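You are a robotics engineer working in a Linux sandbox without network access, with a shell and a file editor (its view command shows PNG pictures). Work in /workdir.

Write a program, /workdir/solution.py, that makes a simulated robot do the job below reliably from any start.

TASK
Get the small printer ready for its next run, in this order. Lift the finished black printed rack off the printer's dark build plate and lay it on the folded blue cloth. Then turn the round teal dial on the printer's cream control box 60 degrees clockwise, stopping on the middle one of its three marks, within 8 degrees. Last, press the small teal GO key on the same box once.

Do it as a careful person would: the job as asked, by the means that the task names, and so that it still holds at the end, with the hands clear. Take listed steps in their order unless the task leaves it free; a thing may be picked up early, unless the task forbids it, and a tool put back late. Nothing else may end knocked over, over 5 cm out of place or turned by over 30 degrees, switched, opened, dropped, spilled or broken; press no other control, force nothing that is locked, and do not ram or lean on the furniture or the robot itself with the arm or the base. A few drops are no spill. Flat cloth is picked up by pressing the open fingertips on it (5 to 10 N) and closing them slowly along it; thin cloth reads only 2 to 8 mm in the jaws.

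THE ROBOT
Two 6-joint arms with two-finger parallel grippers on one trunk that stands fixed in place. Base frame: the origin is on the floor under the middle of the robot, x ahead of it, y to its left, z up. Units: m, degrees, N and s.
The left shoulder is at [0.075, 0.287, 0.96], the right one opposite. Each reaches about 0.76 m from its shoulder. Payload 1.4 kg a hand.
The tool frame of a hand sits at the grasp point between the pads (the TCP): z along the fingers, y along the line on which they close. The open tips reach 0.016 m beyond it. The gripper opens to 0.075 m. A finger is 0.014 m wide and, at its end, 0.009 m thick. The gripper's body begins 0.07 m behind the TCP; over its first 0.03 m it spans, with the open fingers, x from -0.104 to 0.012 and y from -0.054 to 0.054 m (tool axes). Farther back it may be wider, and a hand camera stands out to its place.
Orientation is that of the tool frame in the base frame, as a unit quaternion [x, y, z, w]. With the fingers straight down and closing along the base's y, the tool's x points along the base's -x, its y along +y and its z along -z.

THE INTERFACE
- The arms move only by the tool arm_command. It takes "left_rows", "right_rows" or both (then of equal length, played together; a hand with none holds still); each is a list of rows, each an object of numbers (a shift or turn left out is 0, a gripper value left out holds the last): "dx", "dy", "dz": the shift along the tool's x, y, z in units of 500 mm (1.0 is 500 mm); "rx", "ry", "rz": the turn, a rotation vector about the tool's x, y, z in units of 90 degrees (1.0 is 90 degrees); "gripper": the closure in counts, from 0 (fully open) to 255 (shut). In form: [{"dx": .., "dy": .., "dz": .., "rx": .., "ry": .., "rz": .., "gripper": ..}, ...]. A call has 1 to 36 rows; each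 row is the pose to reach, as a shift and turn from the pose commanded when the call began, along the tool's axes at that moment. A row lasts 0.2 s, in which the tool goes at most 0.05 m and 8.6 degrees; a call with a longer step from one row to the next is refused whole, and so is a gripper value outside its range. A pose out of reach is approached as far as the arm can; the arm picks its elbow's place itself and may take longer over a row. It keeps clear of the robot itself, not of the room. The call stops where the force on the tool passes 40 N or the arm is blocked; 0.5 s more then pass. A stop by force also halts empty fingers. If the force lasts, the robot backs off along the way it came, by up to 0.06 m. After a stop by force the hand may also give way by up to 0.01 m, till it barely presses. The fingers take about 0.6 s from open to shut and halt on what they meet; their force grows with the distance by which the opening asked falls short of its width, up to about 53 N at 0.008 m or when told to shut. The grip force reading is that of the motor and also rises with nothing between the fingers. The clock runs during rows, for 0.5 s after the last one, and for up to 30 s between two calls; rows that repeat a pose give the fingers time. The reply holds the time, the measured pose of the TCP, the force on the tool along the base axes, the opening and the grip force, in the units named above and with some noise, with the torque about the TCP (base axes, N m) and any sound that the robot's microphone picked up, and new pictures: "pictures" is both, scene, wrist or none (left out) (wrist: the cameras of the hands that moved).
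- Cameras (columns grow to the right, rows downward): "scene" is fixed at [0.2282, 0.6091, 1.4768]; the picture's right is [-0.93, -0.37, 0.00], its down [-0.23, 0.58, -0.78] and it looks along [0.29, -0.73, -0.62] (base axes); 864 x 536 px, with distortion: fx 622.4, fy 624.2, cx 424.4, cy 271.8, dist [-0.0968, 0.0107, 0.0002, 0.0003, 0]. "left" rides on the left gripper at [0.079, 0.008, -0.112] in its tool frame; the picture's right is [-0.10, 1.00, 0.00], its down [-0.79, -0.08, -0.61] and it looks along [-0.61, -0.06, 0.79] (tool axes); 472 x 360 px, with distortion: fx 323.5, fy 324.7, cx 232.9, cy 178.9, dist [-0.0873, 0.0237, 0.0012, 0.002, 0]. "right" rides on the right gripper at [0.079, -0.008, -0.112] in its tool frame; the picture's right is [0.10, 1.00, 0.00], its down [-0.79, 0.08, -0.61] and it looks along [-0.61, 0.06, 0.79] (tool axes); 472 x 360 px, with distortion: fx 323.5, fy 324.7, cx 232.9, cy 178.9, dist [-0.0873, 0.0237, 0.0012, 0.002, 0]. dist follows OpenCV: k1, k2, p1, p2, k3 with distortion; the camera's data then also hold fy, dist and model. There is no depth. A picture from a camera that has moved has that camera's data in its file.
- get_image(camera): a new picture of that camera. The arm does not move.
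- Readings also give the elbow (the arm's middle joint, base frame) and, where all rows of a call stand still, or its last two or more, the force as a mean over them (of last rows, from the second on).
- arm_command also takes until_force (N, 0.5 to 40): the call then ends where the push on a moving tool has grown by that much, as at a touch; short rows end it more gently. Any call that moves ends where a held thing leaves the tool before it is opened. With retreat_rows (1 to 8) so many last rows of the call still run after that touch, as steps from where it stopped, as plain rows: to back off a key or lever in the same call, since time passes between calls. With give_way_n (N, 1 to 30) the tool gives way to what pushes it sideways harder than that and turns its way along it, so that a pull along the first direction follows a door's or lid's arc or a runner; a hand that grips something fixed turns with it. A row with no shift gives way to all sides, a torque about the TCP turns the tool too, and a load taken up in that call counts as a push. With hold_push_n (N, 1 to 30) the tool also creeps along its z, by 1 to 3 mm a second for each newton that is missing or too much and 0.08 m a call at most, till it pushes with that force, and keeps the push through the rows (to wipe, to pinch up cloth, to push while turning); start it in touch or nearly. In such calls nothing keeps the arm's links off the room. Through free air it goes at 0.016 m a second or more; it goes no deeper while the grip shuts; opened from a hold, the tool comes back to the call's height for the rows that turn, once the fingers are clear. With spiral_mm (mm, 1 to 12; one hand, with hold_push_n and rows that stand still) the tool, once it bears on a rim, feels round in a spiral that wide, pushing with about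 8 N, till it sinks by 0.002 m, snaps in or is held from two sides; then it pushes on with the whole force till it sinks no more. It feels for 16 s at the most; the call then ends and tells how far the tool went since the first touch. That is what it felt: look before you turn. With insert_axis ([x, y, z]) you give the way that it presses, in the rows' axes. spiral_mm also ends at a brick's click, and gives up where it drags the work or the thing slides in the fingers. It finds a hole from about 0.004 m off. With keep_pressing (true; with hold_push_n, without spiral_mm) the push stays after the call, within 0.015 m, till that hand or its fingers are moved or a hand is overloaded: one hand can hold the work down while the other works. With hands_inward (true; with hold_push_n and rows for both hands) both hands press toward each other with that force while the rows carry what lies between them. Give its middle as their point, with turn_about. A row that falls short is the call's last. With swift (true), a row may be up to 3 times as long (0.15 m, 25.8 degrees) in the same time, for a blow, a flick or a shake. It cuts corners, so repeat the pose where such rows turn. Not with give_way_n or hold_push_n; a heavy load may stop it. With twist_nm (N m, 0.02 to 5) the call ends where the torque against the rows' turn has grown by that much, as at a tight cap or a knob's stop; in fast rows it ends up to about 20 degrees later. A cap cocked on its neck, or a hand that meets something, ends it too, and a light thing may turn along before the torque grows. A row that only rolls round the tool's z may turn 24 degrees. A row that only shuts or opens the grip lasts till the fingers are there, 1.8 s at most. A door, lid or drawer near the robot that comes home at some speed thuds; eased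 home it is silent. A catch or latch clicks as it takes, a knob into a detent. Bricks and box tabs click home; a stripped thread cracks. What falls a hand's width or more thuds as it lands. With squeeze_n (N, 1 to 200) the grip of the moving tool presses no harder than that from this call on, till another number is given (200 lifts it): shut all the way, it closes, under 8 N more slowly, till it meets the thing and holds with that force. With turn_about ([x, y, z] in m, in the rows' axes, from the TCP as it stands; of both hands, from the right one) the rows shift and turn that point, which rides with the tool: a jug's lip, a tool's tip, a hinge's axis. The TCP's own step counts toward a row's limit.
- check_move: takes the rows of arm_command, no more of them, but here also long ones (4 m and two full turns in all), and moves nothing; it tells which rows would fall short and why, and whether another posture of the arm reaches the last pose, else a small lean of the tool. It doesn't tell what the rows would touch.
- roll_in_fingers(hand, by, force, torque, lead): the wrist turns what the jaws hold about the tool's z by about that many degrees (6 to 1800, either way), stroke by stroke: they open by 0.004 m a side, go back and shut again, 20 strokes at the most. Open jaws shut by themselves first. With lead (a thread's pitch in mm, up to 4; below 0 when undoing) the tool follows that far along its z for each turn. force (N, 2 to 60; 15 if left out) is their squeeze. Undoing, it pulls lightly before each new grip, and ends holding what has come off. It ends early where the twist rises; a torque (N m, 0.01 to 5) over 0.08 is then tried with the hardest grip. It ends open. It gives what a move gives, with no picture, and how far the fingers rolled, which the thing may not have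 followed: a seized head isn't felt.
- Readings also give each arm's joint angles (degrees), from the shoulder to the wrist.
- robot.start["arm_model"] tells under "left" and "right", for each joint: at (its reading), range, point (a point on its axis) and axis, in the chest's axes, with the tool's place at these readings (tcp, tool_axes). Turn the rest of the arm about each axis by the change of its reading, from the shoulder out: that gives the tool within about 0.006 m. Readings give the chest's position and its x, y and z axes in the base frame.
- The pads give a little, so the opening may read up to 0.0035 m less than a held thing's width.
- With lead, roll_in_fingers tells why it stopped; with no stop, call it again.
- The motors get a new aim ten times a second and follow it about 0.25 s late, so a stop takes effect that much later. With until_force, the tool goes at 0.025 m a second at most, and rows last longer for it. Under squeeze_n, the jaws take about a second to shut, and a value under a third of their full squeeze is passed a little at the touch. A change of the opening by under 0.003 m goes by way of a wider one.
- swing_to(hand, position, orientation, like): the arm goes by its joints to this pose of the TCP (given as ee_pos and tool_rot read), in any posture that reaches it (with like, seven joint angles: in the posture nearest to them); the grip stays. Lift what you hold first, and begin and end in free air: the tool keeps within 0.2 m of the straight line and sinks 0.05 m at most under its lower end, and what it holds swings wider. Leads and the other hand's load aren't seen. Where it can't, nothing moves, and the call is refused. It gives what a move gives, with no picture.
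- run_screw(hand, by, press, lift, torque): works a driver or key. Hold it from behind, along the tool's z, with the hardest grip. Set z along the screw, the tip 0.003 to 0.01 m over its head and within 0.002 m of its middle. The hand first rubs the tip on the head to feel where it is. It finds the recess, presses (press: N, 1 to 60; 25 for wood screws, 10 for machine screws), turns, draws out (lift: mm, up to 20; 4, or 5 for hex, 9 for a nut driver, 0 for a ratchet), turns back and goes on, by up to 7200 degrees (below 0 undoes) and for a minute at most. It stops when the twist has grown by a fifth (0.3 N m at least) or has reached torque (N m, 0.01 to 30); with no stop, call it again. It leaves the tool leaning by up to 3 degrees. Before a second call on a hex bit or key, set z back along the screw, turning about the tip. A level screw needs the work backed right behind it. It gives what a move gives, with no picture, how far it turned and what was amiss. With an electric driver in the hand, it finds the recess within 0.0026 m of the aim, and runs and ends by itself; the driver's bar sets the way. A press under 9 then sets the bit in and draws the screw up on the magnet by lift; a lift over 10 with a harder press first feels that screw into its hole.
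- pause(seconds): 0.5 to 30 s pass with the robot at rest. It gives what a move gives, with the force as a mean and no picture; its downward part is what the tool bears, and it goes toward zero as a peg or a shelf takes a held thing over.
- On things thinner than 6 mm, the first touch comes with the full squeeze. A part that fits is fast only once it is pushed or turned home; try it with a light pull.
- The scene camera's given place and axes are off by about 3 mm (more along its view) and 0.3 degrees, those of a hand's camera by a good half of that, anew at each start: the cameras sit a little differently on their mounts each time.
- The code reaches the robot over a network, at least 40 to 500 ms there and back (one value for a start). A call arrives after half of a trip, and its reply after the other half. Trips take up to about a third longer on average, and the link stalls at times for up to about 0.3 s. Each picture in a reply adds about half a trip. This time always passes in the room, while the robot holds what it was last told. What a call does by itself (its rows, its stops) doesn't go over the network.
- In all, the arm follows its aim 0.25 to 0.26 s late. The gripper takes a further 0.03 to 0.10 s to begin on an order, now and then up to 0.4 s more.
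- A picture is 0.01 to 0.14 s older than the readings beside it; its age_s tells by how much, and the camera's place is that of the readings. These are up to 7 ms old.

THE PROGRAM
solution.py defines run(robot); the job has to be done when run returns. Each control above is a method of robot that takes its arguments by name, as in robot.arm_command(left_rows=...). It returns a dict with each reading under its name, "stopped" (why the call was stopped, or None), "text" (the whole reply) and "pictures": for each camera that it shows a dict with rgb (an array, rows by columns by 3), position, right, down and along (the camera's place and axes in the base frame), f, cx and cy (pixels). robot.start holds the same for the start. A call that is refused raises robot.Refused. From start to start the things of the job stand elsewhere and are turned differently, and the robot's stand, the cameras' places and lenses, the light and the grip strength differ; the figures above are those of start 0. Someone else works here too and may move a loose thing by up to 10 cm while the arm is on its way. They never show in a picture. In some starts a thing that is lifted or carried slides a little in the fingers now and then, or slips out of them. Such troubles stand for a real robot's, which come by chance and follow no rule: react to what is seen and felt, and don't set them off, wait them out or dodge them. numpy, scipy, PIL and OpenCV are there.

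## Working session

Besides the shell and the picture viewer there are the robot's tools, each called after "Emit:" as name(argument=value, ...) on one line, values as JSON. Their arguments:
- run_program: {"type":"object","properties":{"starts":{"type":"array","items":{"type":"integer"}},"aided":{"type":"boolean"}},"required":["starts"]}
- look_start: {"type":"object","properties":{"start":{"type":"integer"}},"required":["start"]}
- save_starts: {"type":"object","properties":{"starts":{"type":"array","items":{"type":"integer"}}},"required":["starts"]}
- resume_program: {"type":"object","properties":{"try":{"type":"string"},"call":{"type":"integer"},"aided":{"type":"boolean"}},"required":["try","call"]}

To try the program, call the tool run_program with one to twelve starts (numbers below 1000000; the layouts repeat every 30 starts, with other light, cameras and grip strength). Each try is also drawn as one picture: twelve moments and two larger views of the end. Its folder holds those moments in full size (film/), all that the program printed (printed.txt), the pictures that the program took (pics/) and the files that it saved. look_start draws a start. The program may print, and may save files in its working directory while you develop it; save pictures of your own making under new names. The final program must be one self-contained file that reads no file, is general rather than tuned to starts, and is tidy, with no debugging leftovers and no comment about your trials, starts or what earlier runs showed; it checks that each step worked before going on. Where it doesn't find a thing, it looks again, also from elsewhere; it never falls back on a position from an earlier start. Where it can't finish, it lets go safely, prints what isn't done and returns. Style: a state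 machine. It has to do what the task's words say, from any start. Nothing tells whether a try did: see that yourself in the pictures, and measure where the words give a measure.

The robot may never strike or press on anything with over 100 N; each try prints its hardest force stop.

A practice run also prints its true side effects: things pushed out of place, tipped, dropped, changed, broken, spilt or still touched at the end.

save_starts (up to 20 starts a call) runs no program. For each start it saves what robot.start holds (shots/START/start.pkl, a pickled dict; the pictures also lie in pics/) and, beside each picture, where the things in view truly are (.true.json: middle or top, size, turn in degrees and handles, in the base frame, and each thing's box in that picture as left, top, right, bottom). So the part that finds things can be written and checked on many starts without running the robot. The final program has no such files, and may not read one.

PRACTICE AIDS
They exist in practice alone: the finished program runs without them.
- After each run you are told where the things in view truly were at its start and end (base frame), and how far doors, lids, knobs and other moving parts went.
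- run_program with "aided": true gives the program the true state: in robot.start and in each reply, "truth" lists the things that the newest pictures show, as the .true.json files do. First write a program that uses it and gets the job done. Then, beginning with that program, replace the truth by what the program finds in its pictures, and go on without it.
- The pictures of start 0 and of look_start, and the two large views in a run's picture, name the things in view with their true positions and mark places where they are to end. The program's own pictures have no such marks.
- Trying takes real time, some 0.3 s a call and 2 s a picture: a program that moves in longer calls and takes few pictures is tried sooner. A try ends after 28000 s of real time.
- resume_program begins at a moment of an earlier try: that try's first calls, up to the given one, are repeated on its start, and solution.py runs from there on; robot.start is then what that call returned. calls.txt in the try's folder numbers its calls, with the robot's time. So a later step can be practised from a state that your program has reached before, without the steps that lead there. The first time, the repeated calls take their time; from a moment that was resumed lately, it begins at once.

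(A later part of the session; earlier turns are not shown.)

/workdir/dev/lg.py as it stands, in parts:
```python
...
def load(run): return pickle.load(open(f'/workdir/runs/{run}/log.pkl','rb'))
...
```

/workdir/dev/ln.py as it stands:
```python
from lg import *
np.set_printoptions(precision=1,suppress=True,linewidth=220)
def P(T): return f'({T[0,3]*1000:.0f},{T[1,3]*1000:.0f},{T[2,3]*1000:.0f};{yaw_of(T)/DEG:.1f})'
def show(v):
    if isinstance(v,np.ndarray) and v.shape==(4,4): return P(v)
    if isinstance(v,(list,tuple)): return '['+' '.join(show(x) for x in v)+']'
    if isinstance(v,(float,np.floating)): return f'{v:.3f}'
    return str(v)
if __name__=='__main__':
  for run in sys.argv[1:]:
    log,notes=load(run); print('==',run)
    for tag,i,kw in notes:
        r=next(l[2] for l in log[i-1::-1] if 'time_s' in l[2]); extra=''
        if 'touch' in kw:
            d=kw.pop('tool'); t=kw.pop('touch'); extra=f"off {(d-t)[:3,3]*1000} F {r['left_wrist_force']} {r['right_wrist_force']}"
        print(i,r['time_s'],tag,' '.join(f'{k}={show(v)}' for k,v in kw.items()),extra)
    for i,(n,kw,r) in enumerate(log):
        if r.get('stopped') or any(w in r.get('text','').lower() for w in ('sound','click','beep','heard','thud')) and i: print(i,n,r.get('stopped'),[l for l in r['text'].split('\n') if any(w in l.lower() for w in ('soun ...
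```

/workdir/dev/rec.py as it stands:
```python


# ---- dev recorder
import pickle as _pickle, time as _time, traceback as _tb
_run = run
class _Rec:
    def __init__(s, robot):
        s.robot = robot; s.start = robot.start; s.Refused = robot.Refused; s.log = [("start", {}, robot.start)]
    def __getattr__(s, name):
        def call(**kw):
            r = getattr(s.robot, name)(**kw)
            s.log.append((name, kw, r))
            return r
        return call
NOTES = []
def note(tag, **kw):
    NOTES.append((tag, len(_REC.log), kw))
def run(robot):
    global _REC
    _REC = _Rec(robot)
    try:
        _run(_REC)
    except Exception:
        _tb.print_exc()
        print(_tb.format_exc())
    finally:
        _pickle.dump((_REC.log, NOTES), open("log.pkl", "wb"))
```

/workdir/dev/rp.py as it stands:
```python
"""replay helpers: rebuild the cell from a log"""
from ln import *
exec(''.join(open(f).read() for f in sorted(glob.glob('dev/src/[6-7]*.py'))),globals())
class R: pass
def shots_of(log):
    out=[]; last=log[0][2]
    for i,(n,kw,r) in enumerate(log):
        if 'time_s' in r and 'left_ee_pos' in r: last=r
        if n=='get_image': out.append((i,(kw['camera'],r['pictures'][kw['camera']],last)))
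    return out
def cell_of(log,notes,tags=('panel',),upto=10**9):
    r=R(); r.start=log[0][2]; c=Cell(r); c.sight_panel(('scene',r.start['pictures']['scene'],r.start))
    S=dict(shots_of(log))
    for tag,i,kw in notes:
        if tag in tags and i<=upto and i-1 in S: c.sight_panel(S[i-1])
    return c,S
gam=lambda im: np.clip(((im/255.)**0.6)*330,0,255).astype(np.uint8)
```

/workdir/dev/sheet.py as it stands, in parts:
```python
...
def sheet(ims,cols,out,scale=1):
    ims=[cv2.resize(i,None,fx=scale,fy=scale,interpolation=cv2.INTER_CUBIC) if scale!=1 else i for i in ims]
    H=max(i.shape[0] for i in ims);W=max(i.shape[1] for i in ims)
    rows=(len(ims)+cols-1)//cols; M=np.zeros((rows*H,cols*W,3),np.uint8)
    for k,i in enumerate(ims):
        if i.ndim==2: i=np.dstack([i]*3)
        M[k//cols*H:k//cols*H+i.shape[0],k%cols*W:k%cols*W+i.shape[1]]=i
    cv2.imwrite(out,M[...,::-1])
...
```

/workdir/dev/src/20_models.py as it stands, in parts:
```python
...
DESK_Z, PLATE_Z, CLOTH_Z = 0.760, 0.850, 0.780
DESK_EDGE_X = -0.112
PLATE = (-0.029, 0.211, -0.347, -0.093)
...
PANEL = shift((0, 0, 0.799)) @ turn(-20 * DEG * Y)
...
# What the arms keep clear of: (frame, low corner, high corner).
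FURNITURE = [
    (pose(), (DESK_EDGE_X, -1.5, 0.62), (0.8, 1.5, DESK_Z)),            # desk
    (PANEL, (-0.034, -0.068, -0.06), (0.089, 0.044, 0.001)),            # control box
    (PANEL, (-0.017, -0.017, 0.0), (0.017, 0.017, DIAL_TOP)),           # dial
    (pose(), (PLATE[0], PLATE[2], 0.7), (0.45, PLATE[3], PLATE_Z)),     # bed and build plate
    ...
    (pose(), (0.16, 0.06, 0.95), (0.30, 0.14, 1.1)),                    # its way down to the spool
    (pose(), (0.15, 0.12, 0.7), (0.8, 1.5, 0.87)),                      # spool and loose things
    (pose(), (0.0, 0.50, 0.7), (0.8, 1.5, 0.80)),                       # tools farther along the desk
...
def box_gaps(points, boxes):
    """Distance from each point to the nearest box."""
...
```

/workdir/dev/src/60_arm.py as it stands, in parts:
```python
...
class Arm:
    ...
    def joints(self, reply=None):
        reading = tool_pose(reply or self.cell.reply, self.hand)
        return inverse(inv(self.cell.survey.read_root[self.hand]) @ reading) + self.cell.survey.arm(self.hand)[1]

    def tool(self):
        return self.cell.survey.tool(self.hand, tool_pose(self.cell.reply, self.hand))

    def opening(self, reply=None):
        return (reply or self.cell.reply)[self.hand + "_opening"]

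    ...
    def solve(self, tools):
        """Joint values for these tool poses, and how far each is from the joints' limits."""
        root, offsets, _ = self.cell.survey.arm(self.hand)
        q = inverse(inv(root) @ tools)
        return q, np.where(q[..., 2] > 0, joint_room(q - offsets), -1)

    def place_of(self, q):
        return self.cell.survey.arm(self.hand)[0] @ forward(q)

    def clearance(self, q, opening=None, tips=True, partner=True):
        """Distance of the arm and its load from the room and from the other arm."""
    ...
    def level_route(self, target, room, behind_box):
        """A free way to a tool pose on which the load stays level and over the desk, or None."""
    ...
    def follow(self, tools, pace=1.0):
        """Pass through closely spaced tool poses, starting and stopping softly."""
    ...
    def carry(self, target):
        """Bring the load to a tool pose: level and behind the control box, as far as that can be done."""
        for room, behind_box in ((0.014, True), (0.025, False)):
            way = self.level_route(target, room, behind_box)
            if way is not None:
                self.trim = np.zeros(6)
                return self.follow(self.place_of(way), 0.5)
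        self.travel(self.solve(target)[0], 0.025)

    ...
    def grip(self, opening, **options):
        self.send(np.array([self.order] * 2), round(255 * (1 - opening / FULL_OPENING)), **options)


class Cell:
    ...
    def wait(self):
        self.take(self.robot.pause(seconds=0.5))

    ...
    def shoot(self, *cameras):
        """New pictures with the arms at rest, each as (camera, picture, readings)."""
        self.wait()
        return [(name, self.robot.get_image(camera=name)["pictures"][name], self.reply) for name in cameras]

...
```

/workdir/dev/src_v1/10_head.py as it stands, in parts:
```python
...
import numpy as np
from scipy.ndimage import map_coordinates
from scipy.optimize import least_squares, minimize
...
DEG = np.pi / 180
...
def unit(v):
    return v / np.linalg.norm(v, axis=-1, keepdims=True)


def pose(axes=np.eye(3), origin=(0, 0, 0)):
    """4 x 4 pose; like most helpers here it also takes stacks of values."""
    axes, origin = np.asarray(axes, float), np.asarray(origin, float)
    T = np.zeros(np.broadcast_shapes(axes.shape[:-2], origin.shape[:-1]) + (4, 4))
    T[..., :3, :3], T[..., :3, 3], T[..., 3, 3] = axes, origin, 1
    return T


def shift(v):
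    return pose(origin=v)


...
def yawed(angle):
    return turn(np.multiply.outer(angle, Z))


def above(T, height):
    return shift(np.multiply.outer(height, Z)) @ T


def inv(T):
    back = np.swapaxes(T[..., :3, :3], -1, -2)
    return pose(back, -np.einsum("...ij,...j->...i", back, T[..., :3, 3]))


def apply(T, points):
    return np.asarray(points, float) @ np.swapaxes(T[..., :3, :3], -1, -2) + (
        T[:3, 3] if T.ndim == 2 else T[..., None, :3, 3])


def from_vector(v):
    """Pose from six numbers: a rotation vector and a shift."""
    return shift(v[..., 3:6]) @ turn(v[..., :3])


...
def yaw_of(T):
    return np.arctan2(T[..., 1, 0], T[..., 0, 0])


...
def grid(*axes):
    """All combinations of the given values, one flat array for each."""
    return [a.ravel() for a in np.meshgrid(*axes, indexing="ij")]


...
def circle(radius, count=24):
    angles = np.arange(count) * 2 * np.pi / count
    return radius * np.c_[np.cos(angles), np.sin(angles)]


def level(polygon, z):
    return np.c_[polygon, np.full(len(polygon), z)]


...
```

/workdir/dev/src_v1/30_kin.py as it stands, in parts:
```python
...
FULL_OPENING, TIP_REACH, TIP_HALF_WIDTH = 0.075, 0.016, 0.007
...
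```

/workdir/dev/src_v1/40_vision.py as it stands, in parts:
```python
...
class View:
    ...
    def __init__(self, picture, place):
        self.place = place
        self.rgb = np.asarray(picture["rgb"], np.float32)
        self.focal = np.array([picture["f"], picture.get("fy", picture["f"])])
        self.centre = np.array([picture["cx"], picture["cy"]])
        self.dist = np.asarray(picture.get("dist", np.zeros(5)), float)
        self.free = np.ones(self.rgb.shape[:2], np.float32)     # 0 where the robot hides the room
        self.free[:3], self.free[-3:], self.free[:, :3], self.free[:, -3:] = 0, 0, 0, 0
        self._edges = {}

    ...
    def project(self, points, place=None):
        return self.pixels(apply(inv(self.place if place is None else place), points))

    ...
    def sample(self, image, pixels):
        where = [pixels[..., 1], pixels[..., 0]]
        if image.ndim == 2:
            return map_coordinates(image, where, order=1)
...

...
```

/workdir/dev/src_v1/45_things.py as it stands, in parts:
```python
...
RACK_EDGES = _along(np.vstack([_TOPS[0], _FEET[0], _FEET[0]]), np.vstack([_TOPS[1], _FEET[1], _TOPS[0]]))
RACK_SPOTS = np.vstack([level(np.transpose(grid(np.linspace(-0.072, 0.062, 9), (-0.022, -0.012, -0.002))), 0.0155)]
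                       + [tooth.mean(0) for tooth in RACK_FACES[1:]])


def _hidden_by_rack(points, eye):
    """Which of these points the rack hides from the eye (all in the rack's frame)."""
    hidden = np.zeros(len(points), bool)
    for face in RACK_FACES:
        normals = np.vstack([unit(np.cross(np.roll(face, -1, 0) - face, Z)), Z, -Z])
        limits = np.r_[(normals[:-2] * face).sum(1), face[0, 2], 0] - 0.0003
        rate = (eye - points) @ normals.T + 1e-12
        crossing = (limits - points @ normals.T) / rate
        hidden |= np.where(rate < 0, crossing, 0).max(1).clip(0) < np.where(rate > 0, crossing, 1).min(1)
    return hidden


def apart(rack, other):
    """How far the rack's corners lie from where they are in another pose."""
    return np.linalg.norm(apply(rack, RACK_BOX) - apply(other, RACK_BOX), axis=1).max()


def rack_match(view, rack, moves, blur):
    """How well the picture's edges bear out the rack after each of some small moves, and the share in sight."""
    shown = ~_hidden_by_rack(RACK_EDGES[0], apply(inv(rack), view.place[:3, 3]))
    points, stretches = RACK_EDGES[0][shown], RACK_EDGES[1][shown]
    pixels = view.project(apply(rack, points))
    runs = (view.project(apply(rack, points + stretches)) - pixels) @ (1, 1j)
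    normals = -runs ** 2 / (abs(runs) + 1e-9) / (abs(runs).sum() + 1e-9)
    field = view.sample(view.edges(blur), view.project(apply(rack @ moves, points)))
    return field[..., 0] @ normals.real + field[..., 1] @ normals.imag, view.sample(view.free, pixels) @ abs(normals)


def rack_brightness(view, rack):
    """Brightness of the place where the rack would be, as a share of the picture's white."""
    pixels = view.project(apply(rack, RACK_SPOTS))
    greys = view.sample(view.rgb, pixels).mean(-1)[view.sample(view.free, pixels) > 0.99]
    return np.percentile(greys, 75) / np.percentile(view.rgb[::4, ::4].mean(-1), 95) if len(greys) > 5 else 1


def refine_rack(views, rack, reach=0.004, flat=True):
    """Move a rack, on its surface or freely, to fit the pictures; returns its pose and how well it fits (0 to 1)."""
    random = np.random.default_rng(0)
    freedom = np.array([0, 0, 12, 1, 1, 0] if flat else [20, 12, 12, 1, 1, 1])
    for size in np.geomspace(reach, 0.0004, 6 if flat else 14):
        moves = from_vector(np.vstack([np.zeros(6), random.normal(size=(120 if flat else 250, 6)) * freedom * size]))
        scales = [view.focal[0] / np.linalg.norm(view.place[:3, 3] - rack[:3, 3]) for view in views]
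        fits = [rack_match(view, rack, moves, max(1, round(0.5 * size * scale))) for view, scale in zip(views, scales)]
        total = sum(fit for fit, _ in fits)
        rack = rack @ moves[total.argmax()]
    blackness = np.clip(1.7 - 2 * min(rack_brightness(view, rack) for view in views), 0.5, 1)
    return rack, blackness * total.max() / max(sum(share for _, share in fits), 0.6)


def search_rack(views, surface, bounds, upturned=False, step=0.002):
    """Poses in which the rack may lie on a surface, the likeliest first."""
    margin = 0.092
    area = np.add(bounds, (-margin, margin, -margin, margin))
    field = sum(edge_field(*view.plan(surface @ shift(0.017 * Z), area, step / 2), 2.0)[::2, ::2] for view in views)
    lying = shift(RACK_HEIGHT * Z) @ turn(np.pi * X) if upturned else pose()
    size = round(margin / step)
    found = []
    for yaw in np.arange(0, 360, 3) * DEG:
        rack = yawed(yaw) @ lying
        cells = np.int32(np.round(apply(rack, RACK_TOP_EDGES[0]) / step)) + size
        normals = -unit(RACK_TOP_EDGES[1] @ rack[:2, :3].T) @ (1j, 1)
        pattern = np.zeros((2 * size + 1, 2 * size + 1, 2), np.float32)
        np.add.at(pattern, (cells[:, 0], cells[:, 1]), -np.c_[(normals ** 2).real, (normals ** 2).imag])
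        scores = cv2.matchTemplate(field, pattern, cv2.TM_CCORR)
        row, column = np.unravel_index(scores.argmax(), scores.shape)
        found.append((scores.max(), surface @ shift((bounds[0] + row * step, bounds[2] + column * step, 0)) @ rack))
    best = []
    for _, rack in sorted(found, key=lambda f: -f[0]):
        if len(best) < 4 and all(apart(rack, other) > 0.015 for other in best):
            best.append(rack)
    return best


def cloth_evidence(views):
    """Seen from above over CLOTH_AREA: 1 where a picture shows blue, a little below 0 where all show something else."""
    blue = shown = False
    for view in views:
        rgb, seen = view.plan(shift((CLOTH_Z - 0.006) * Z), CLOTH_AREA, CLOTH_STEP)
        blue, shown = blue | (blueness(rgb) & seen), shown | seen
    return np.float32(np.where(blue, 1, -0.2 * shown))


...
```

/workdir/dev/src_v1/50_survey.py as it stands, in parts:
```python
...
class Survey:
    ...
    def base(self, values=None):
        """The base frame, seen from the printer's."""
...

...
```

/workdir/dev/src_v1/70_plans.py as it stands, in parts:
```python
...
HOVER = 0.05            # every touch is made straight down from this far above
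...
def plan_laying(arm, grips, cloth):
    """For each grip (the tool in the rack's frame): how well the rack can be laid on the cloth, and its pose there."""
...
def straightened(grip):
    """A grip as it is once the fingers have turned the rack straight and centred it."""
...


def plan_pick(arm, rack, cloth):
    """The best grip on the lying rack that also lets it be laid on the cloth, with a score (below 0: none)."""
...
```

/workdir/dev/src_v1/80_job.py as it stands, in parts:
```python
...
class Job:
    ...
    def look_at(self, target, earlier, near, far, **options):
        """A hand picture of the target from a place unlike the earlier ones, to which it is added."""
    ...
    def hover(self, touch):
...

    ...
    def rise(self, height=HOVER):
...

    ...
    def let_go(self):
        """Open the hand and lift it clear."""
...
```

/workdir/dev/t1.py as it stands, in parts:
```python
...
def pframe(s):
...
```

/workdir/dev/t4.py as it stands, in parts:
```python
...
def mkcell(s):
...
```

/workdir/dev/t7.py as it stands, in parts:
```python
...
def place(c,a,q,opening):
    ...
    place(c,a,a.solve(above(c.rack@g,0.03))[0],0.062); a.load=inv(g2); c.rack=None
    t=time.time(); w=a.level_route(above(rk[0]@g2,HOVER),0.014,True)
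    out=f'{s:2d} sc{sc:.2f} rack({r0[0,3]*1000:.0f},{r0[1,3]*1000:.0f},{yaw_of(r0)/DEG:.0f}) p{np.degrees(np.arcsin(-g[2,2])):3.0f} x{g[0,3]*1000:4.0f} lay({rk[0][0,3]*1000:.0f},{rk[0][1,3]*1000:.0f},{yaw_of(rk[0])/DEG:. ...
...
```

```bash
cd /workdir; python - <<'E'
p='dev/src/20_models.py'; s=open(p).read()
s=s.replace("(pose(), (0.15, 0.12, 0.7), (0.8, 1.5, 0.87)),  ","(pose(), (0.165, 0.13, 0.7), (0.8, 1.5, 0.85)), ")
open(p,'w').write(s)
p='dev/src/60_arm.py'; s=open(p).read()
s=s.replace("for room, behind_box in ((0.014, True)","for room, behind_box in ((0.012, True)")
open(p,'w').write(s)
E
sed -i 's/0.014,True/0.012,True/' dev/t7.py; python dev/t7.py
```

```text
 0 sc2.20 rack(72,-188,-0) p 21 x -40 lay(-7,158,-14) (110,-115,-4) (110,65,0) room 18 gap 15 3.8
 1 sc2.29 rack(71,-187,-0) p 30 x -24 lay(16,292,16) (110,-115,-1) (110,65,8) room 20 gap 13 2.9
 2 sc2.25 rack(72,-188,-0) p 21 x -32 lay(17,281,16) (110,-115,1) (110,65,7) room 20 gap 14 3.7
 3 sc2.32 rack(72,-187,-0) p 36 x -16 lay(20,280,21) (110,-115,-3) (110,65,12) room 19 gap 13 3.2
 4 sc2.29 rack(72,-188,-0) p 21 x -24 lay(-13,223,34) (110,-115,-32) (110,65,19) room 15 gap 12 2.1
 5 sc1.32 rack(14,-182,-83) p 27 x -79 lay(-14,229,2) (110,-115,-44) (110,65,-31) room 17 gap 14 3.1
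 6 sc1.59 rack(9,-173,87) p 27 x  72 lay(-27,198,-144) (110,-115,143) (110,65,-179) room 20 gap 12 2.7
 7 sc2.20 rack(72,-188,-0) p 21 x -40 lay(-35,147,-48) (110,-115,-3) (110,65,-25) room 19 gap 12 3.2
 8 sc2.21 rack(23,-192,94) p 33 x  40 lay(-10,190,166) (110,-115,121) (110,65,139) room 17 gap 12 2.8
 9 sc2.30 rack(72,-187,-0) p 30 x -24 lay(-1,271,1) (110,-115,-2) (110,65,1) room 20 gap 15 3.7
10 sc2.36 rack(71,-187,-0) p 36 x   0 lay(4,185,-10) (110,-115,-2) (110,65,1) room 20 gap 15 3.6
11 sc2.26 rack(71,-187,-0) p 27 x -24 lay(17,219,-6) (110,-115,-6) (110,65,3) room 16 gap 14 3.3
12 sc2.29 rack(72,-188,-0) p 21 x -24 lay(-25,197,-8) (110,-115,-26) (110,65,-0) room 15 gap 12 2.9
13 sc2.34 rack(16,-204,-88) p 30 x  -8 lay(-21,185,26) (110,-115,-49) (110,65,-14) room 22 gap 12 2.8
14 sc2.20 rack(73,-187,-0) p 21 x -40 lay(-1,250,10) (110,-115,-1) (110,65,8) room 18 gap 13 3.9
15 sc1.99 rack(72,-187,-0) p 18 x -64 lay(-30,291,43) (110,-115,3) (110,65,20) room 15 gap 12 2.6
16 sc1.57 rack(9,-196,96) p 24 x  72 lay(-9,286,-172) (110,-115,137) (110,65,150) room 21 gap 14 3.6
17 sc1.89 rack(8,-258,87) p 30 x  56 lay(-30,162,-160) (110,-115,138) (110,65,170) room 21 gap 12 3.9
18 sc2.30 rack(72,-187,-0) p 30 x -24 lay(-35,156,35) (110,-115,2) (110,65,22) room 20 gap 12 3.0
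19 sc2.26 rack(56,-312,174) p 21 x  16 lay(-24,229,-145) NO WAY 1.9
20 sc2.30 rack(71,-187,-0) p 27 x -24 lay(-11,173,-35) (110,-115,-9) (110,65,-12) room 16 gap 13 4.0
21 sc2.30 rack(72,-187,-0) p 33 x -24 lay(21,153,13) (110,-115,2) (110,65,13) room 17 gap 13 4.0
22 sc2.30 rack(72,-187,-0) p 30 x -24 lay(-10,144,24) (110,-115,1) (110,65,18) room 20 gap 12 3.7
23 sc2.37 rack(72,-188,-0) p 42 x   0 lay(-10,288,72) (110,-115,5) (110,65,15) room 20 gap 12 1.4
24 sc2.30 rack(71,-187,-0) p 27 x -24 lay(3,322,19) (110,-115,-5) (110,65,10) room 15 gap 13 3.3
25 sc2.18 rack(6,-238,-81) p 27 x -40 lay(-2,165,3) (110,-115,-48) (110,65,-24) room 19 gap 13 4.1
26 sc2.36 rack(2,-176,97) p 39 x   8 lay(11,214,-153) (110,-115,149) (110,65,166) room 15 gap 12 1.8
27 sc2.26 rack(72,-188,-0) p 21 x -24 lay(12,315,11) (110,-115,-26) (110,65,2) room 15 gap 12 2.8
28 sc2.08 rack(108,-305,4) p 27 x -56 lay(-15,175,40) NO WAY 1.9
29 sc2.35 rack(72,-187,-0) p 33 x  -8 lay(-6,225,-8) (110,-115,-5) (110,65,3) room 23 gap 14 4.0
```

```bash
cd /workdir; cat > dev/t8.py <<'E'
from t7 import *
for s in (19,28):
    c=mkcell(s)
    place(c,c.arms['left'],np.array([45,-15,95,70,0,0])*DEG,0.075)
    a=c.arms['right']; sc,g=plan_pick(a,c.rack,c.cloth)
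    g2=straightened(g); l,rk=plan_laying(a,g2[None],c.cloth); r0=c.rack
    place(c,a,a.solve(above(c.rack@g,0.03))[0],0.062); a.load=inv(g2); c.rack=None
    print(s,pframe(s)[:2,3],a.joints()/DEG)
    for y in (-0.2,-0.115,0,0.065):
        yaw=yaw_of(r0)+np.arange(-40,70,10)*DEG
        q,room=a.solve(shift((0.11,y,0.89))@yawed(yaw)@g2)
        print(y,np.round(room/DEG),np.round(a.clearance(q)*1000))
    q,room=a.solve(above(rk[0]@g2,HOVER)); print(q/DEG,a.clearance(q))
E
python dev/t8.py
```

```text
19 [0.5 0.1] [ 10.   22.7 113.9 -38.5 -14.9   5.9]
-0.2 [19. 26. 35. 46. 57. 57. 55. 56. 59. 49. 38.] [-6. -8. -7. -2.  2.  2. -1. -7. -8. -8. -8.]
-0.115 [-57.  14.  28.  38.  49.  60.  60.  59.  60.  59.  47.] [32. 16. 13.  8.  2.  2. -1. -7. -8. -8. -8.]
0 [-57. -57. -57.   6.  29.  41.  48.  51.  52.  50.  46.] [15. 25. 34. 12. 14. 15. 12. 12. -7. -8. -8.]
0.065 [-57. -57. -57. -57. -57.  12.  26.  33.  35.  35.  30.] [ 8. 16. 44. 40. 21. 15. 12. 13. 16. 21. 13.]
[ 58.5  73.3  31.4  -5.8 -21.9   8.9] 0.03910675472994801
28 [0.6 0.1] [ 11.9  33.1  90.3 -20.   -7.1   3.6]
-0.2 [-57.  31.  44.  54.  64.  67.  67.  64.  54.  43.  30.] [18. 13. 12. 14. 15. 12. 13. 16.  9. 13. 23.]
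-0.115 [-57. -57.  19.  38.  48.  54.  56.  55.  50.  41.  26.] [26. 26. 12. 14. 15. 12. 13. 16.  9.  9.  9.]
0 [-57. -57. -57. -57.  -5.  19.  28.  30.  27.  18. -57.] [ 9. 19. 28. 32. 15. 12. 13. 16.  9.  9.  9.]
0.065 [-57. -57. -57. -57. -57. -57. -57. -57. -57. -57. -57.] [ 1. 10. 31. 46. 45. 28. 18. 16. 14.  7.  4.]
[ 53.   71.5  30.2   2.1 -11.6   6. ] 0.04999999999999994
```

```bash
cd /workdir; cat > dev/xs3.py <<'E'

SQ=200; DROP=None; YAW=None
def experiment(job):
    cell,arm=job.cell,job.arm
    arm.grip(0,squeeze_n=SQ)
    job.taken_at=arm.tool()
    arm.load, cell.rack = inv(straightened(inv(cell.rack) @ job.taken_at)), None
    job.rise()
    scores, racks = plan_laying(arm, inv(arm.load)[None], cell.cloth)
    touch = racks[0] @ inv(arm.load)
    try:
        if DROP is None: job.hover(touch)
        else:
            way=arm.place_of(arm.level_route(above(touch,HOVER),0.012,True))
            if YAW is not None:
                R_=way@arm.load; w=np.clip(np.arange(len(way))/60,0,1)
                way=shift(R_[:,:3,3])@yawed(yaw_of(R_)*(1-w)+w*YAW*DEG)@inv(arm.load)
            arm.trim=np.zeros(6); arm.follow(way[(way@arm.load)[:,1,3]<DROP],0.5)
            print('rack at',(arm.tool()@arm.load)[:3,3]*1000)
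            arm.grip(FULL_OPENING); print(cell.reply.get('heard'))
    except Trouble as t:
        print(t, cell.reply.get('heard'), arm.tool()[:3,3]*1000)
    cell.wait(); print(cell.reply.get('heard'), arm.opening())
    job.let_go(); job.rise()
    earlier=[]
    for k in range(4):
        job.look_at(np.array([0.12,-0.03,0.81]),earlier,0.22,0.32)
        note('look')
    cell.shoot('scene')
E
python dev/mkres.py 021_start44 45 dev/xs3.py
```

```text
(no output)
```

Emit:
resume_program(try="021_start44", call=45)

```text
start 44: the program ran to its end; ended at 122 s after 24 calls; force stops 0; side effects: none; picture: runs/024_start44/film.png
truly, at the start (base frame, m): printed tool rack middle [0.755, -0.063, 0.86], turned 45.0 degrees; folded cleaning cloth middle [0.393, 0.194, 0.77], turned 10.0 degrees; small printer dial middle [0.57, 0.017, 0.803], turned to 0.0 degrees (shut 0.0, open 120.0); go key middle [0.597, -0.023, 0.794], slid to -0.0 (shut 0.0, open 0.002); small printer type key middle [0.62, -0.003, 0.805], slid to -0.0 (shut 0.0, open 0.002); usb stick middle [0.403, 0.424, 0.764], turned -25.0 degrees
truly, at the end (base frame, m): printed tool rack middle [0.4, 0.19, 0.79], turned 55.0 degrees; folded cleaning cloth middle [0.393, 0.194, 0.77], turned 10.0 degrees; small printer dial middle [0.57, 0.017, 0.803], turned to 0.0 degrees (shut 0.0, open 120.0); go key middle [0.597, -0.023, 0.794], slid to -0.0 (shut 0.0, open 0.002); small printer type key middle [0.62, -0.003, 0.805], slid to -0.0 (shut 0.0, open 0.002); small printer head middle [0.788, 0.073, 0.984], slid to 0.0 (shut -0.015, open 0.21); small printer power switch middle [0.735, 0.187, 0.85], turned to 12.0 degrees (shut -12.0, open 12.0); small printer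 bed middle [0.787, -0.07, 0.837], slid to 0.0 (shut 0.0, open 0.17); slate build plate middle [0.791, -0.072, 0.849], turned -45.0 degrees; small printer feed tube middle [0.691, 0.158, 1.117]; art brush middle [0.246, 0.571, 0.765], turned -43.0 degrees; small printer beam middle [0.832, 0.057, 0.986], slid to 0.0 (shut -0.08, open 0.08); marker pen middle [0.251, 0.605, 0.769], turned -48.0 degrees; printed enclosure middle [0.385, 0.555, 0.771], turned -45.0 degrees; usb stick middle [0.403, 0.424, 0.764], turned -25.0 degrees; printed plaque middle [0.302, 0.634, 0.767], turned -45.0 degrees
truly, parts that move: small printer dial turns from 0 (shut) to 120 (open) degrees: 0 at the start, 0 to 0 on the way, 0 at the end; go key slides from 0 (shut) to 2 (open) mm: -0 at the start, -0 to -0 on the way, -0 at the end; small printer type key slides from 0 (shut) to 2 (open) mm: -0 at the start, -0 to -0 on the way, -0 at the end; small printer bed slides from 0 (shut) to 170 (open) mm: 0 at the start, 0 to 0 on the way, 0 at the end; small printer head slides from -15 (shut) to 210 (open) mm: 0 at the start, 0 to 0 on the way, 0 at the end; small printer beam slides from -80 (shut) to 80 (open) mm: 0 at the start, 0 to 0 on the way, 0 at the end; dryer dial turns from 0 (shut) to 120 (open) degrees: 0 at the start, 0 to 0 on the way, 0 at the end; small printer power switch turns from -12 (shut) to 12 (open) degrees: 12 at the start, 12 to 12 on the way, 12 at the end
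None 0.0624
```

```bash
cd /workdir; sed -i 's/^SQ=200; DROP=None; YAW=None/SQ=200; DROP=-0.02; YAW=None/' dev/xs3.py; python dev/mkres.py 021_start44 45 dev/xs3.py
```

```text
(no output)
```

Emit:
resume_program(try="021_start44", call=45, aided=true)

```text
start 44: the program ran to its end; ended at 116 s after 23 calls; force stops 0; side effects: none; picture: runs/025_start44/film.png
truly, at the start (base frame, m): printed tool rack middle [0.755, -0.063, 0.86], turned 45.0 degrees; folded cleaning cloth middle [0.393, 0.194, 0.77], turned 10.0 degrees; small printer dial middle [0.57, 0.017, 0.803], turned to 0.0 degrees (shut 0.0, open 120.0); go key middle [0.597, -0.023, 0.794], slid to -0.0 (shut 0.0, open 0.002); small printer type key middle [0.62, -0.003, 0.805], slid to -0.0 (shut 0.0, open 0.002); usb stick middle [0.403, 0.424, 0.764], turned -25.0 degrees
truly, at the end (base frame, m): printed tool rack middle [0.678, 0.08, 0.814], turned 48.0 degrees; folded cleaning cloth middle [0.393, 0.194, 0.77], turned 10.0 degrees; small printer dial middle [0.57, 0.017, 0.803], turned to -0.0 degrees (shut 0.0, open 120.0); go key middle [0.597, -0.023, 0.794], slid to -0.0 (shut 0.0, open 0.002); small printer type key middle [0.62, -0.003, 0.805], slid to -0.0 (shut 0.0, open 0.002); small printer head middle [0.788, 0.073, 0.984], slid to 0.0 (shut -0.015, open 0.21); small printer bed middle [0.787, -0.07, 0.837], slid to 0.0 (shut 0.0, open 0.17); slate build plate middle [0.791, -0.072, 0.849], turned -45.0 degrees; small printer power switch middle [0.735, 0.187, 0.85], turned to 12.0 degrees (shut -12.0, open 12.0); small printer beam middle [0.832, 0.057, 0.986], slid to 0.0 (shut -0.08, open 0.08); art brush middle [0.246, 0.571,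 0.765], turned -43.0 degrees; small printer feed tube middle [0.691, 0.158, 1.117]; marker pen middle [0.251, 0.605, 0.769], turned -48.0 degrees; printed enclosure middle [0.385, 0.555, 0.771], turned -45.0 degrees; usb stick middle [0.403, 0.424, 0.764], turned -25.0 degrees; printed plaque middle [0.302, 0.634, 0.767], turned -45.0 degrees
truly, parts that move: small printer dial turns from 0 (shut) to 120 (open) degrees: 0 at the start, 0 to 0 on the way, -0 at the end; go key slides from 0 (shut) to 2 (open) mm: -0 at the start, -0 to -0 on the way, -0 at the end; small printer type key slides from 0 (shut) to 2 (open) mm: -0 at the start, -0 to -0 on the way, -0 at the end; small printer bed slides from 0 (shut) to 170 (open) mm: 0 at the start, 0 to 0 on the way, 0 at the end; small printer head slides from -15 (shut) to 210 (open) mm: 0 at the start, 0 to 0 on the way, 0 at the end; small printer beam slides from -80 (shut) to 80 (open) mm: 0 at the start, 0 to 0 on the way, 0 at the end; small printer power switch turns from -12 (shut) to 12 (open) degrees: 12 at the start, 12 to 12 on the way, 12 at the end
rack at [104.  -21.7 867.3]
None
None 0.0751
```

```bash
cd /workdir; sed -i 's/DROP=-0.02;/DROP=-0.075;/' dev/xs3.py; python dev/mkres.py 021_start44 45 dev/xs3.py
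```

```text
(no output)
```

Emit:
resume_program(try="021_start44", call=45, aided=true)

```text
start 44: the program ran to its end; ended at 116 s after 23 calls; force stops 0; side effects: none; picture: runs/026_start44/film.png
truly, at the start (base frame, m): printed tool rack middle [0.755, -0.063, 0.86], turned 45.0 degrees; folded cleaning cloth middle [0.393, 0.194, 0.77], turned 10.0 degrees; small printer dial middle [0.57, 0.017, 0.803], turned to 0.0 degrees (shut 0.0, open 120.0); go key middle [0.597, -0.023, 0.794], slid to -0.0 (shut 0.0, open 0.002); small printer type key middle [0.62, -0.003, 0.805], slid to -0.0 (shut 0.0, open 0.002); usb stick middle [0.403, 0.424, 0.764], turned -25.0 degrees
truly, at the end (base frame, m): printed tool rack middle [0.693, 0.044, 0.847], turned 41.0 degrees; folded cleaning cloth middle [0.393, 0.194, 0.77], turned 10.0 degrees; small printer dial middle [0.57, 0.017, 0.803], turned to 0.0 degrees (shut 0.0, open 120.0); go key middle [0.597, -0.023, 0.794], slid to -0.0 (shut 0.0, open 0.002); small printer head middle [0.788, 0.073, 0.984], slid to 0.0 (shut -0.015, open 0.21); small printer bed middle [0.787, -0.07, 0.837], slid to 0.0 (shut 0.0, open 0.17); slate build plate middle [0.791, -0.072, 0.849], turned -45.0 degrees; small printer power switch middle [0.735, 0.187, 0.85], turned to 12.0 degrees (shut -12.0, open 12.0); small printer beam middle [0.832, 0.057, 0.986], slid to 0.0 (shut -0.08, open 0.08); art brush middle [0.246, 0.571, 0.765], turned -43.0 degrees; small printer feed tube middle [0.691, 0.158, 1.117]; marker pen middle [0.251, 0.605, 0.769], turned -48.0 degrees; printed enclosure middle [0.385, 0.555, 0.771], turned -45.0 degrees; usb stick middle [0.403, 0.424, 0.764],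 turned -25.0 degrees; printed plaque middle [0.302, 0.634, 0.767], turned -45.0 degrees; filler tin lid middle [0.164, 0.681, 0.762], turned -20.0 degrees
truly, parts that move: small printer dial turns from 0 (shut) to 120 (open) degrees: 0 at the start, 0 to 0 on the way, 0 at the end; go key slides from 0 (shut) to 2 (open) mm: -0 at the start, -0 to -0 on the way, -0 at the end; small printer type key slides from 0 (shut) to 2 (open) mm: -0 at the start, -0 to -0 on the way, -0 at the end; small printer bed slides from 0 (shut) to 170 (open) mm: 0 at the start, 0 to 0 on the way, 0 at the end; small printer head slides from -15 (shut) to 210 (open) mm: 0 at the start, 0 to 0 on the way, 0 at the end; small printer beam slides from -80 (shut) to 80 (open) mm: 0 at the start, 0 to 0 on the way, 0 at the end; small printer power switch turns from -12 (shut) to 12 (open) degrees: 12 at the start, 12 to 12 on the way, 12 at the end
rack at [103.4 -76.  867.6]
None
None 0.0751
```

```bash
cd /workdir; sed -i 's/DROP=-0.075;/DROP=0.04;/' dev/xs3.py; python dev/mkres.py 021_start44 45 dev/xs3.py
```

```text
(no output)
```

Emit:
resume_program(try="021_start44", call=45, aided=true)

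```text
start 44: the program ran to its end; ended at 117 s after 23 calls; force stops 0; side effects: none; picture: runs/027_start44/film.png
truly, at the start (base frame, m): printed tool rack middle [0.755, -0.063, 0.86], turned 45.0 degrees; folded cleaning cloth middle [0.393, 0.194, 0.77], turned 10.0 degrees; small printer dial middle [0.57, 0.017, 0.803], turned to 0.0 degrees (shut 0.0, open 120.0); go key middle [0.597, -0.023, 0.794], slid to -0.0 (shut 0.0, open 0.002); small printer type key middle [0.62, -0.003, 0.805], slid to -0.0 (shut 0.0, open 0.002); usb stick middle [0.403, 0.424, 0.764], turned -25.0 degrees
truly, at the end (base frame, m): printed tool rack middle [0.651, 0.145, 0.806], turned 65.0 degrees; folded cleaning cloth middle [0.393, 0.194, 0.77], turned 10.0 degrees; small printer dial middle [0.57, 0.017, 0.803], turned to 0.0 degrees (shut 0.0, open 120.0); go key middle [0.597, -0.023, 0.794], slid to -0.0 (shut 0.0, open 0.002); small printer type key middle [0.62, -0.003, 0.805], slid to -0.0 (shut 0.0, open 0.002); small printer head middle [0.788, 0.073, 0.984], slid to 0.0 (shut -0.015, open 0.21); small printer bed middle [0.787, -0.07, 0.837], slid to 0.0 (shut 0.0, open 0.17); slate build plate middle [0.791, -0.072, 0.849], turned -45.0 degrees; small printer power switch middle [0.735, 0.187, 0.85], turned to 12.0 degrees (shut -12.0, open 12.0); small printer beam middle [0.832, 0.057, 0.986], slid to 0.0 (shut -0.08, open 0.08); art brush middle [0.246, 0.571, 0.765], turned -43.0 degrees; small printer feed tube middle [0.691, 0.158, 1.117]; marker pen middle [0.251, 0.605, 0.769], turned -48.0 degrees; printed enclosure middle [0.385, 0.555, 0.771], turned -45.0 degrees; usb stick middle [0.403, 0.424, 0.764], turned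 -25.0 degrees; printed plaque middle [0.302, 0.634, 0.767], turned -45.0 degrees
truly, parts that move: small printer dial turns from 0 (shut) to 120 (open) degrees: 0 at the start, 0 to 0 on the way, 0 at the end; go key slides from 0 (shut) to 2 (open) mm: -0 at the start, -0 to -0 on the way, -0 at the end; small printer type key slides from 0 (shut) to 2 (open) mm: -0 at the start, -0 to -0 on the way, -0 at the end; small printer bed slides from 0 (shut) to 170 (open) mm: 0 at the start, 0 to 0 on the way, 0 at the end; small printer head slides from -15 (shut) to 210 (open) mm: 0 at the start, 0 to 0 on the way, 0 at the end; small printer beam slides from -80 (shut) to 80 (open) mm: 0 at the start, 0 to 0 on the way, 0 at the end; small printer power switch turns from -12 (shut) to 12 (open) degrees: 12 at the start, 12 to 12 on the way, 12 at the end
rack at [104.3  36.5 868.7]
None
None 0.0751
```

```bash
cd /workdir; cat > dev/o3.py <<'E'
from rp import *
out=[]
for run in sys.argv[1:]:
    log,notes=load(run); S=shots_of(log)
    out+=[s[1]['rgb'] for i,s in S if s[0]!='scene'][:3]
    tr=[t for n,kw,r in log for t in (r.get('truth') or []) if 'rack' in t['name']]
    print(run,{k:v for k,v in tr[-1].items() if k!='box'} if tr else None)
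sheet(out,3,'dev/z.png',1)
E
python dev/o3.py 025_start44 026_start44 027_start44
```

```text
025_start44 {'name': 'printed tool rack', 'centre': [0.678, 0.08, 0.814], 'size': [0.168, 0.063, 0.02], 'yaw': 48.0, 'tilt': 33, 'foot_top_z': [0.76, 0.869]}
026_start44 {'name': 'printed tool rack', 'centre': [0.693, 0.044, 0.847], 'size': [0.168, 0.063, 0.02], 'yaw': 41.0, 'tilt': 61, 'foot_top_z': [0.802, 0.893]}
027_start44 {'name': 'printed tool rack', 'centre': [0.651, 0.145, 0.806], 'size': [0.168, 0.063, 0.02], 'yaw': 65.0, 'tilt': 26, 'foot_top_z': [0.757, 0.855]}
```

View /workdir/dev/z.png

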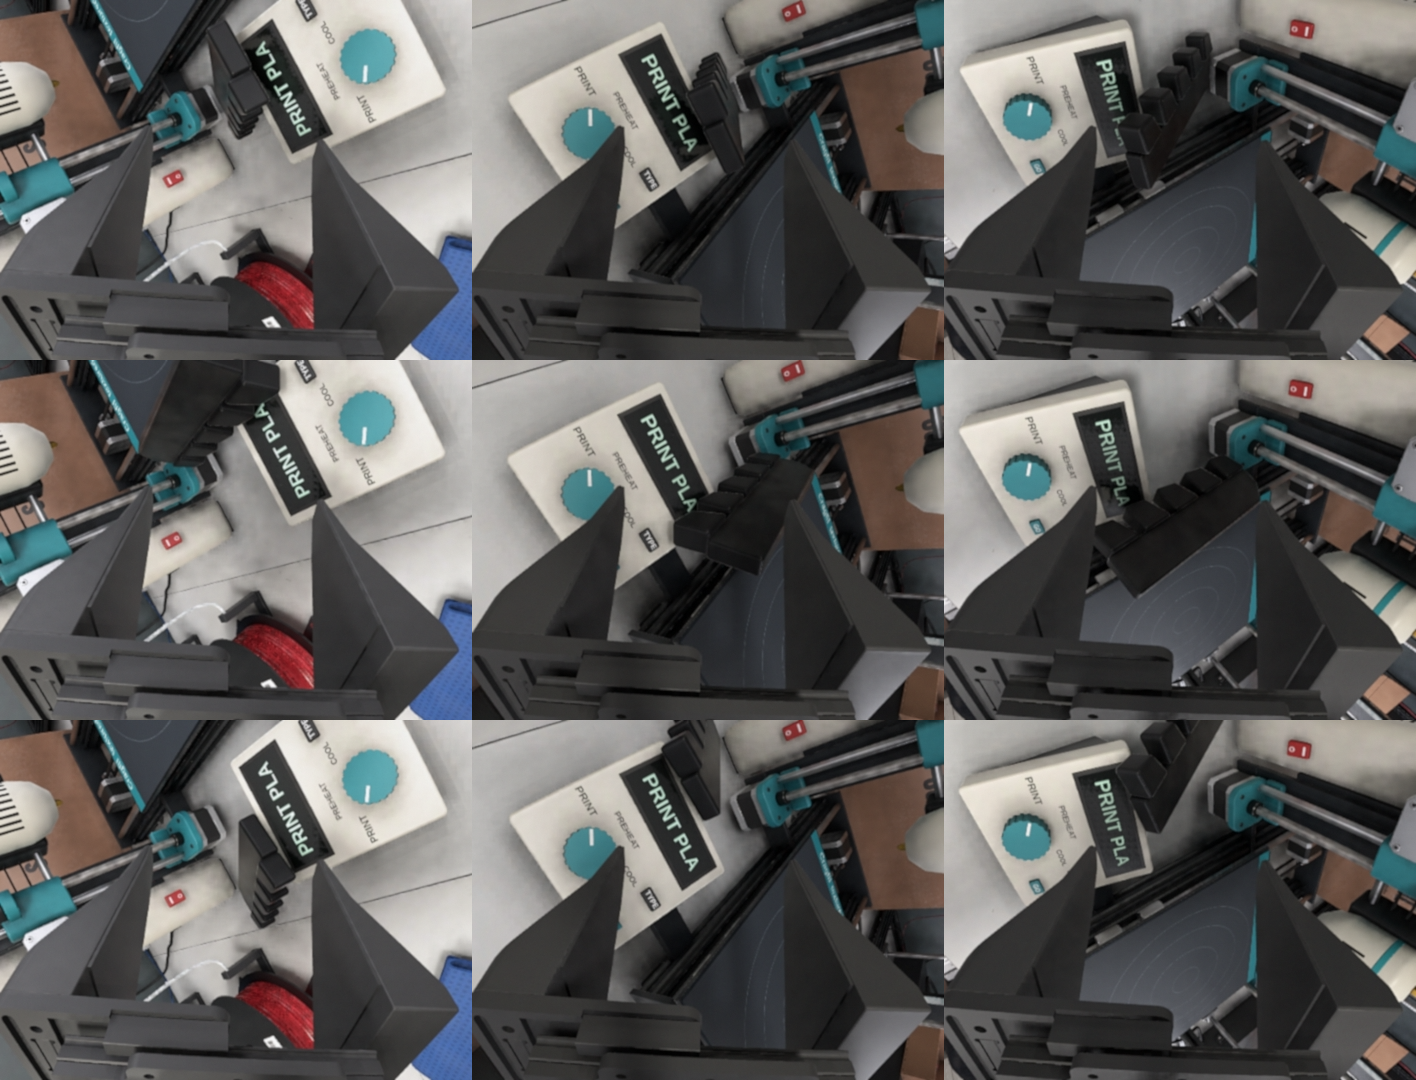

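```bash
cd /workdir; python - <<'E'
p='dev/src/20_models.py'; s=open(p).read()
s=s.replace('''FURNITURE = [
    (pose(), (DESK_EDGE_X, -1.5, 0.62), (0.8, 1.5, DESK_Z)),            # desk
    (PANEL, (-0.034, -0.068, -0.06), (0.089, 0.044, 0.001)),            # control box
''','''CONTROL_BOX = (PANEL, (-0.034, -0.068, -0.06), (0.089, 0.044, 0.001))
FURNITURE = [
    CONTROL_BOX,
    (pose(), (DESK_EDGE_X, -1.5, 0.62), (0.8, 1.5, DESK_Z)),            # desk
''')
open(p,'w').write(s)
p='dev/src/45_things.py'; s=open(p).read()
s=s.replace('''def apart(rack, other):''','''def _hidden_by_box(points, eye):
    """Which of these points the control box hides from the eye."""
    sight_lines = points[:, None] + unit(eye - points)[:, None] * np.arange(0.01, 0.1, 0.012)[:, None]
    return box_gaps(sight_lines, [CONTROL_BOX]).min(1) < -0.002


def apart(rack, other):''')
s=s.replace('''    shown = ~_hidden_by_rack(RACK_EDGES[0], apply(inv(rack), view.place[:3, 3]))
''','''    eye = view.place[:3, 3]
    shown = ~_hidden_by_rack(RACK_EDGES[0], apply(inv(rack), eye)) & ~_hidden_by_box(apply(rack, RACK_EDGES[0]), eye)
''')
s=s.replace('''def cloth_evidence(views):''','''def search_leaning_rack(views, step=0.004):
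    """Poses in which a fallen rack may lean on something: where it fills what looks dark from all sides."""
    low, high = np.array([(-0.16, -0.18, 0.74), (0.26, 0.42, 0.92)])
    axes = [np.arange(a, b, step) for a, b in zip(low, high)]
    cells = np.transpose(grid(*axes))
    dark, sightings = box_gaps(cells, FURNITURE) > -0.003, np.zeros(len(cells))
    for view in views:
        pixels = view.project(cells[dark])
        shown = (view.sample(view.free, pixels) > 0.99) & ~_hidden_by_box(cells[dark], view.place[:3, 3])
        sightings[dark] += shown
        dark[dark] = ~shown | (view.sample(view.rgb.max(-1), pixels) < 0.4 * view.white)
    filled = gaussian_filter(np.reshape(dark * np.where(sightings > 1, 1, 0.3), [len(a) for a in axes]), 1)
    core = level(np.transpose(grid(np.linspace(-0.075, 0.07, 7), (-0.024, 0, 0.022))), 0.009)
    shell = np.vstack([core[::2] + 0.02 * Z, core[::2] - 0.02 * Z, core[::3] - 0.018 * Y, core[2::3] + 0.02 * Y,
                       core[:3] - 0.02 * X, core[-3:] + 0.022 * X])

    def fit(racks):
        inside, around = (map_coordinates(filled, np.moveaxis((apply(racks, spots) - low) / step, -1, 0), order=0).mean(-1)
                          for spots in (core, shell))
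        return inside - 0.7 * around

    random = np.random.default_rng(0)
    middles = cells[dark & (sightings > 1) & (cells[:, 1] > PLATE[3] - 0.01)]
    if not len(middles):
        return []
    racks = pose(Rotation.from_quat(random.normal(size=(200000, 4))).as_matrix(), random.choice(middles, 200000))
    racks = racks[racks[:, 2, 2] > 0.1]
    for size, count in zip(np.geomspace(0.012, 0.002, 10), np.geomspace(1500, 150, 10).astype(int)):
        racks = racks[np.argsort(-fit(racks))[:count]]
        moves = from_vector(np.vstack([np.zeros(6), random.normal(size=(30, 6)) * FREE_MOVES * size]))
        racks = racks @ moves[fit(racks[:, None] @ moves).argmax(1)]
    return [rack @ yawed(half) for rack in distinct(racks[np.argsort(-fit(racks))], 5) for half in (0, np.pi)]


def cloth_evidence(views):''')
s=s.replace('''    best = []
    for _, rack in sorted(found, key=lambda f: -f[0]):
        if len(best) < 4 and all(apart(rack, other) > 0.015 for other in best):
            best.append(rack)
    return best
''','''    return distinct([rack for _, rack in sorted(found, key=lambda f: -f[0])], 4)
''')
s=s.replace('''def rack_match(view''','''def distinct(racks, most):
    """The first few of these poses that differ from one another."""
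    kept = []
    for rack in racks:
        if len(kept) < most and all(apart(rack, other) > 0.015 for other in kept):
            kept.append(rack)
    return kept


def rack_match(view''')
s=s.replace("np.percentile(view.rgb[::4, ::4].mean(-1), 95)","view.white")
s=s.replace("    freedom = np.array([0, 0, 12, 1, 1, 0] if flat else [20, 12, 12, 1, 1, 1])\n","    freedom = FLAT_MOVES if flat else FREE_MOVES\n")
s=s.replace('''def _hidden_by_rack(points''','''# How far a search turns and shifts the rack, for each metre of its reach.
FLAT_MOVES, FREE_MOVES = np.array([0, 0, 12, 1, 1, 0]), np.array([20, 12, 12, 1, 1, 1])


def _hidden_by_rack(points''').replace("RACK_FACES[1:]])\n\n\n# How","RACK_FACES[1:]])\n# How")
open(p,'w').write(s)
p='dev/src/40_vision.py'; s=open(p).read()
s=s.replace('''        self.focal = np.array([picture["f"]''','''        self.white = np.percentile(self.rgb[::4, ::4].mean(-1), 95)
        self.focal = np.array([picture["f"]''')
open(p,'w').write(s)
p='dev/src/10_head.py'; s=open(p).read()
s=s.replace("import map_coordinates","import gaussian_filter, map_coordinates")
open(p,'w').write(s)
E
cat > dev/t9.py <<'E'
from rp import *
import t1
def views_of(run,base='021_start44',upto=46):
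    l0,n0=load(base); c,_=cell_of(l0,n0,upto=upto); log,notes=load(run)
    tr=[t for n,kw,r in log for t in (r.get('truth') or []) if 'rack' in t['name']][-1]
    s=int(base.split('start')[1])%30
    return [c.view(sh) for i,sh in shots_of(log)],apply(inv(pframe(s)),tr['centre']),tr
def desc(r): 
    m=apply(r,(0,0,0.01)); return f'({m[0]*1000:.0f},{m[1]*1000:.0f},{m[2]*1000:.0f}) yaw {yaw_of(r)/DEG:.0f} tilt {np.degrees(np.arccos(r[2,2])):.0f}'
def draw(v,r):
    im=gam(v.rgb).copy()
    sh=~t1._hidden_by_rack(RACK_EDGES[0],apply(inv(r),v.place[:3,3]))
    for p in v.project(apply(r,RACK_EDGES[0][sh])): cv2.circle(im,tuple(np.int32(p)),1,(255,0,255),-1)
    return im
if __name__=='__main__':
  out=[]
  for run in sys.argv[2:]:
    V,c,tr=views_of(run); V=[V[int(k)] for k in sys.argv[1]]; print(run,'true',c*1000,'yaw',tr['yaw']-45,'tilt',tr['tilt'])
    t=time.time(); C=search_leaning_rack(V); t1_=time.time()-t
    F=[refine_rack(V,r,0.006,False) for r in C]
    for r,(f,s) in zip(C,F): print('  ',desc(r),'->',desc(f),'%.2f'%s)
    print('  time',t1_,time.time()-t)
    b=max(F,key=lambda f:f[1])[0]; out+=[draw(v,b) for v in V[:3]]
  sheet(out,3,'dev/z.png')
E
python dev/t9.py 012 025_start44 026_start44 027_start44
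```

```text
025_start44 true [119.5 -31.8 814. ] yaw 3.0 tilt 33
   (126,-31,806) yaw -4 tilt 36 -> (142,-29,802) yaw -4 tilt 36 0.52
   (126,-31,806) yaw 176 tilt 36 -> (130,-48,809) yaw 163 tilt 42 0.21
   (110,-26,817) yaw -2 tilt 47 -> (117,-31,816) yaw -12 tilt 37 0.29
   (110,-26,817) yaw 178 tilt 47 -> (132,-50,832) yaw 164 tilt 38 0.43
   (131,-32,805) yaw 0 tilt 35 -> (134,-29,810) yaw -5 tilt 40 0.25
   (131,-32,805) yaw -180 tilt 35 -> (135,-29,815) yaw 176 tilt 37 0.41
   (117,-28,814) yaw 178 tilt 41 -> (114,-44,819) yaw 161 tilt 38 0.37
   (117,-28,814) yaw -2 tilt 41 -> (123,-33,813) yaw 4 tilt 33 0.63
   (112,-29,815) yaw 175 tilt 47 -> (108,-39,825) yaw 163 tilt 38 0.31
   (112,-29,815) yaw -5 tilt 47 -> (139,-28,792) yaw -8 tilt 49 0.17
  time 8.768532514572144 23.73720383644104
026_start44 true [104.7 -67.9 847. ] yaw -4.0 tilt 61
   (140,-83,800) yaw -1 tilt 86 -> (147,-70,809) yaw -19 tilt 95 0.16
   (140,-83,800) yaw 179 tilt 86 -> (147,-72,800) yaw 171 tilt 85 0.16
   (135,-71,806) yaw -0 tilt 46 -> (137,-76,801) yaw -17 tilt 52 0.28
   (135,-71,806) yaw 180 tilt 46 -> (152,-56,821) yaw 161 tilt 54 0.24
   (133,-84,789) yaw -177 tilt 103 -> (123,-90,800) yaw -177 tilt 101 0.15
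   (133,-84,789) yaw 3 tilt 103 -> (124,-98,780) yaw -7 tilt 111 0.23
   (132,-88,801) yaw 178 tilt 88 -> (150,-82,837) yaw 178 tilt 105 0.30
   (132,-88,801) yaw -2 tilt 88 -> (114,-85,824) yaw -12 tilt 105 0.20
   (136,-83,796) yaw -180 tilt 59 -> (139,-72,809) yaw 167 tilt 66 0.30
   (136,-83,796) yaw 0 tilt 59 -> (157,-75,802) yaw -12 tilt 52 0.31
  time 9.649267435073853 26.570546627044678
027_start44 true [146.4  33.2 806. ] yaw 20.0 tilt 26
   (122,12,815) yaw 158 tilt 44 -> (132,23,823) yaw 176 tilt 40 0.32
   (122,12,815) yaw -22 tilt 44 -> (140,2,805) yaw -20 tilt 47 0.44
   (116,10,814) yaw -13 tilt 41 -> (143,-1,801) yaw -9 tilt 47 0.40
   (116,10,814) yaw 167 tilt 41 -> (115,9,816) yaw 176 tilt 37 0.21
   (124,14,812) yaw -25 tilt 43 -> (141,1,805) yaw -21 tilt 47 0.44
   (124,14,812) yaw 155 tilt 43 -> (124,2,799) yaw 165 tilt 41 0.35
   (119,10,812) yaw 169 tilt 40 -> (134,3,811) yaw 177 tilt 51 0.31
   (119,10,812) yaw -11 tilt 40 -> (118,6,804) yaw -0 tilt 41 0.59
   (123,19,815) yaw -16 tilt 44 -> (133,-1,809) yaw -4 tilt 47 0.36
   (123,19,815) yaw 164 tilt 44 -> (133,25,825) yaw 179 tilt 41 0.30
  time 10.113901138305664 26.740431785583496
```

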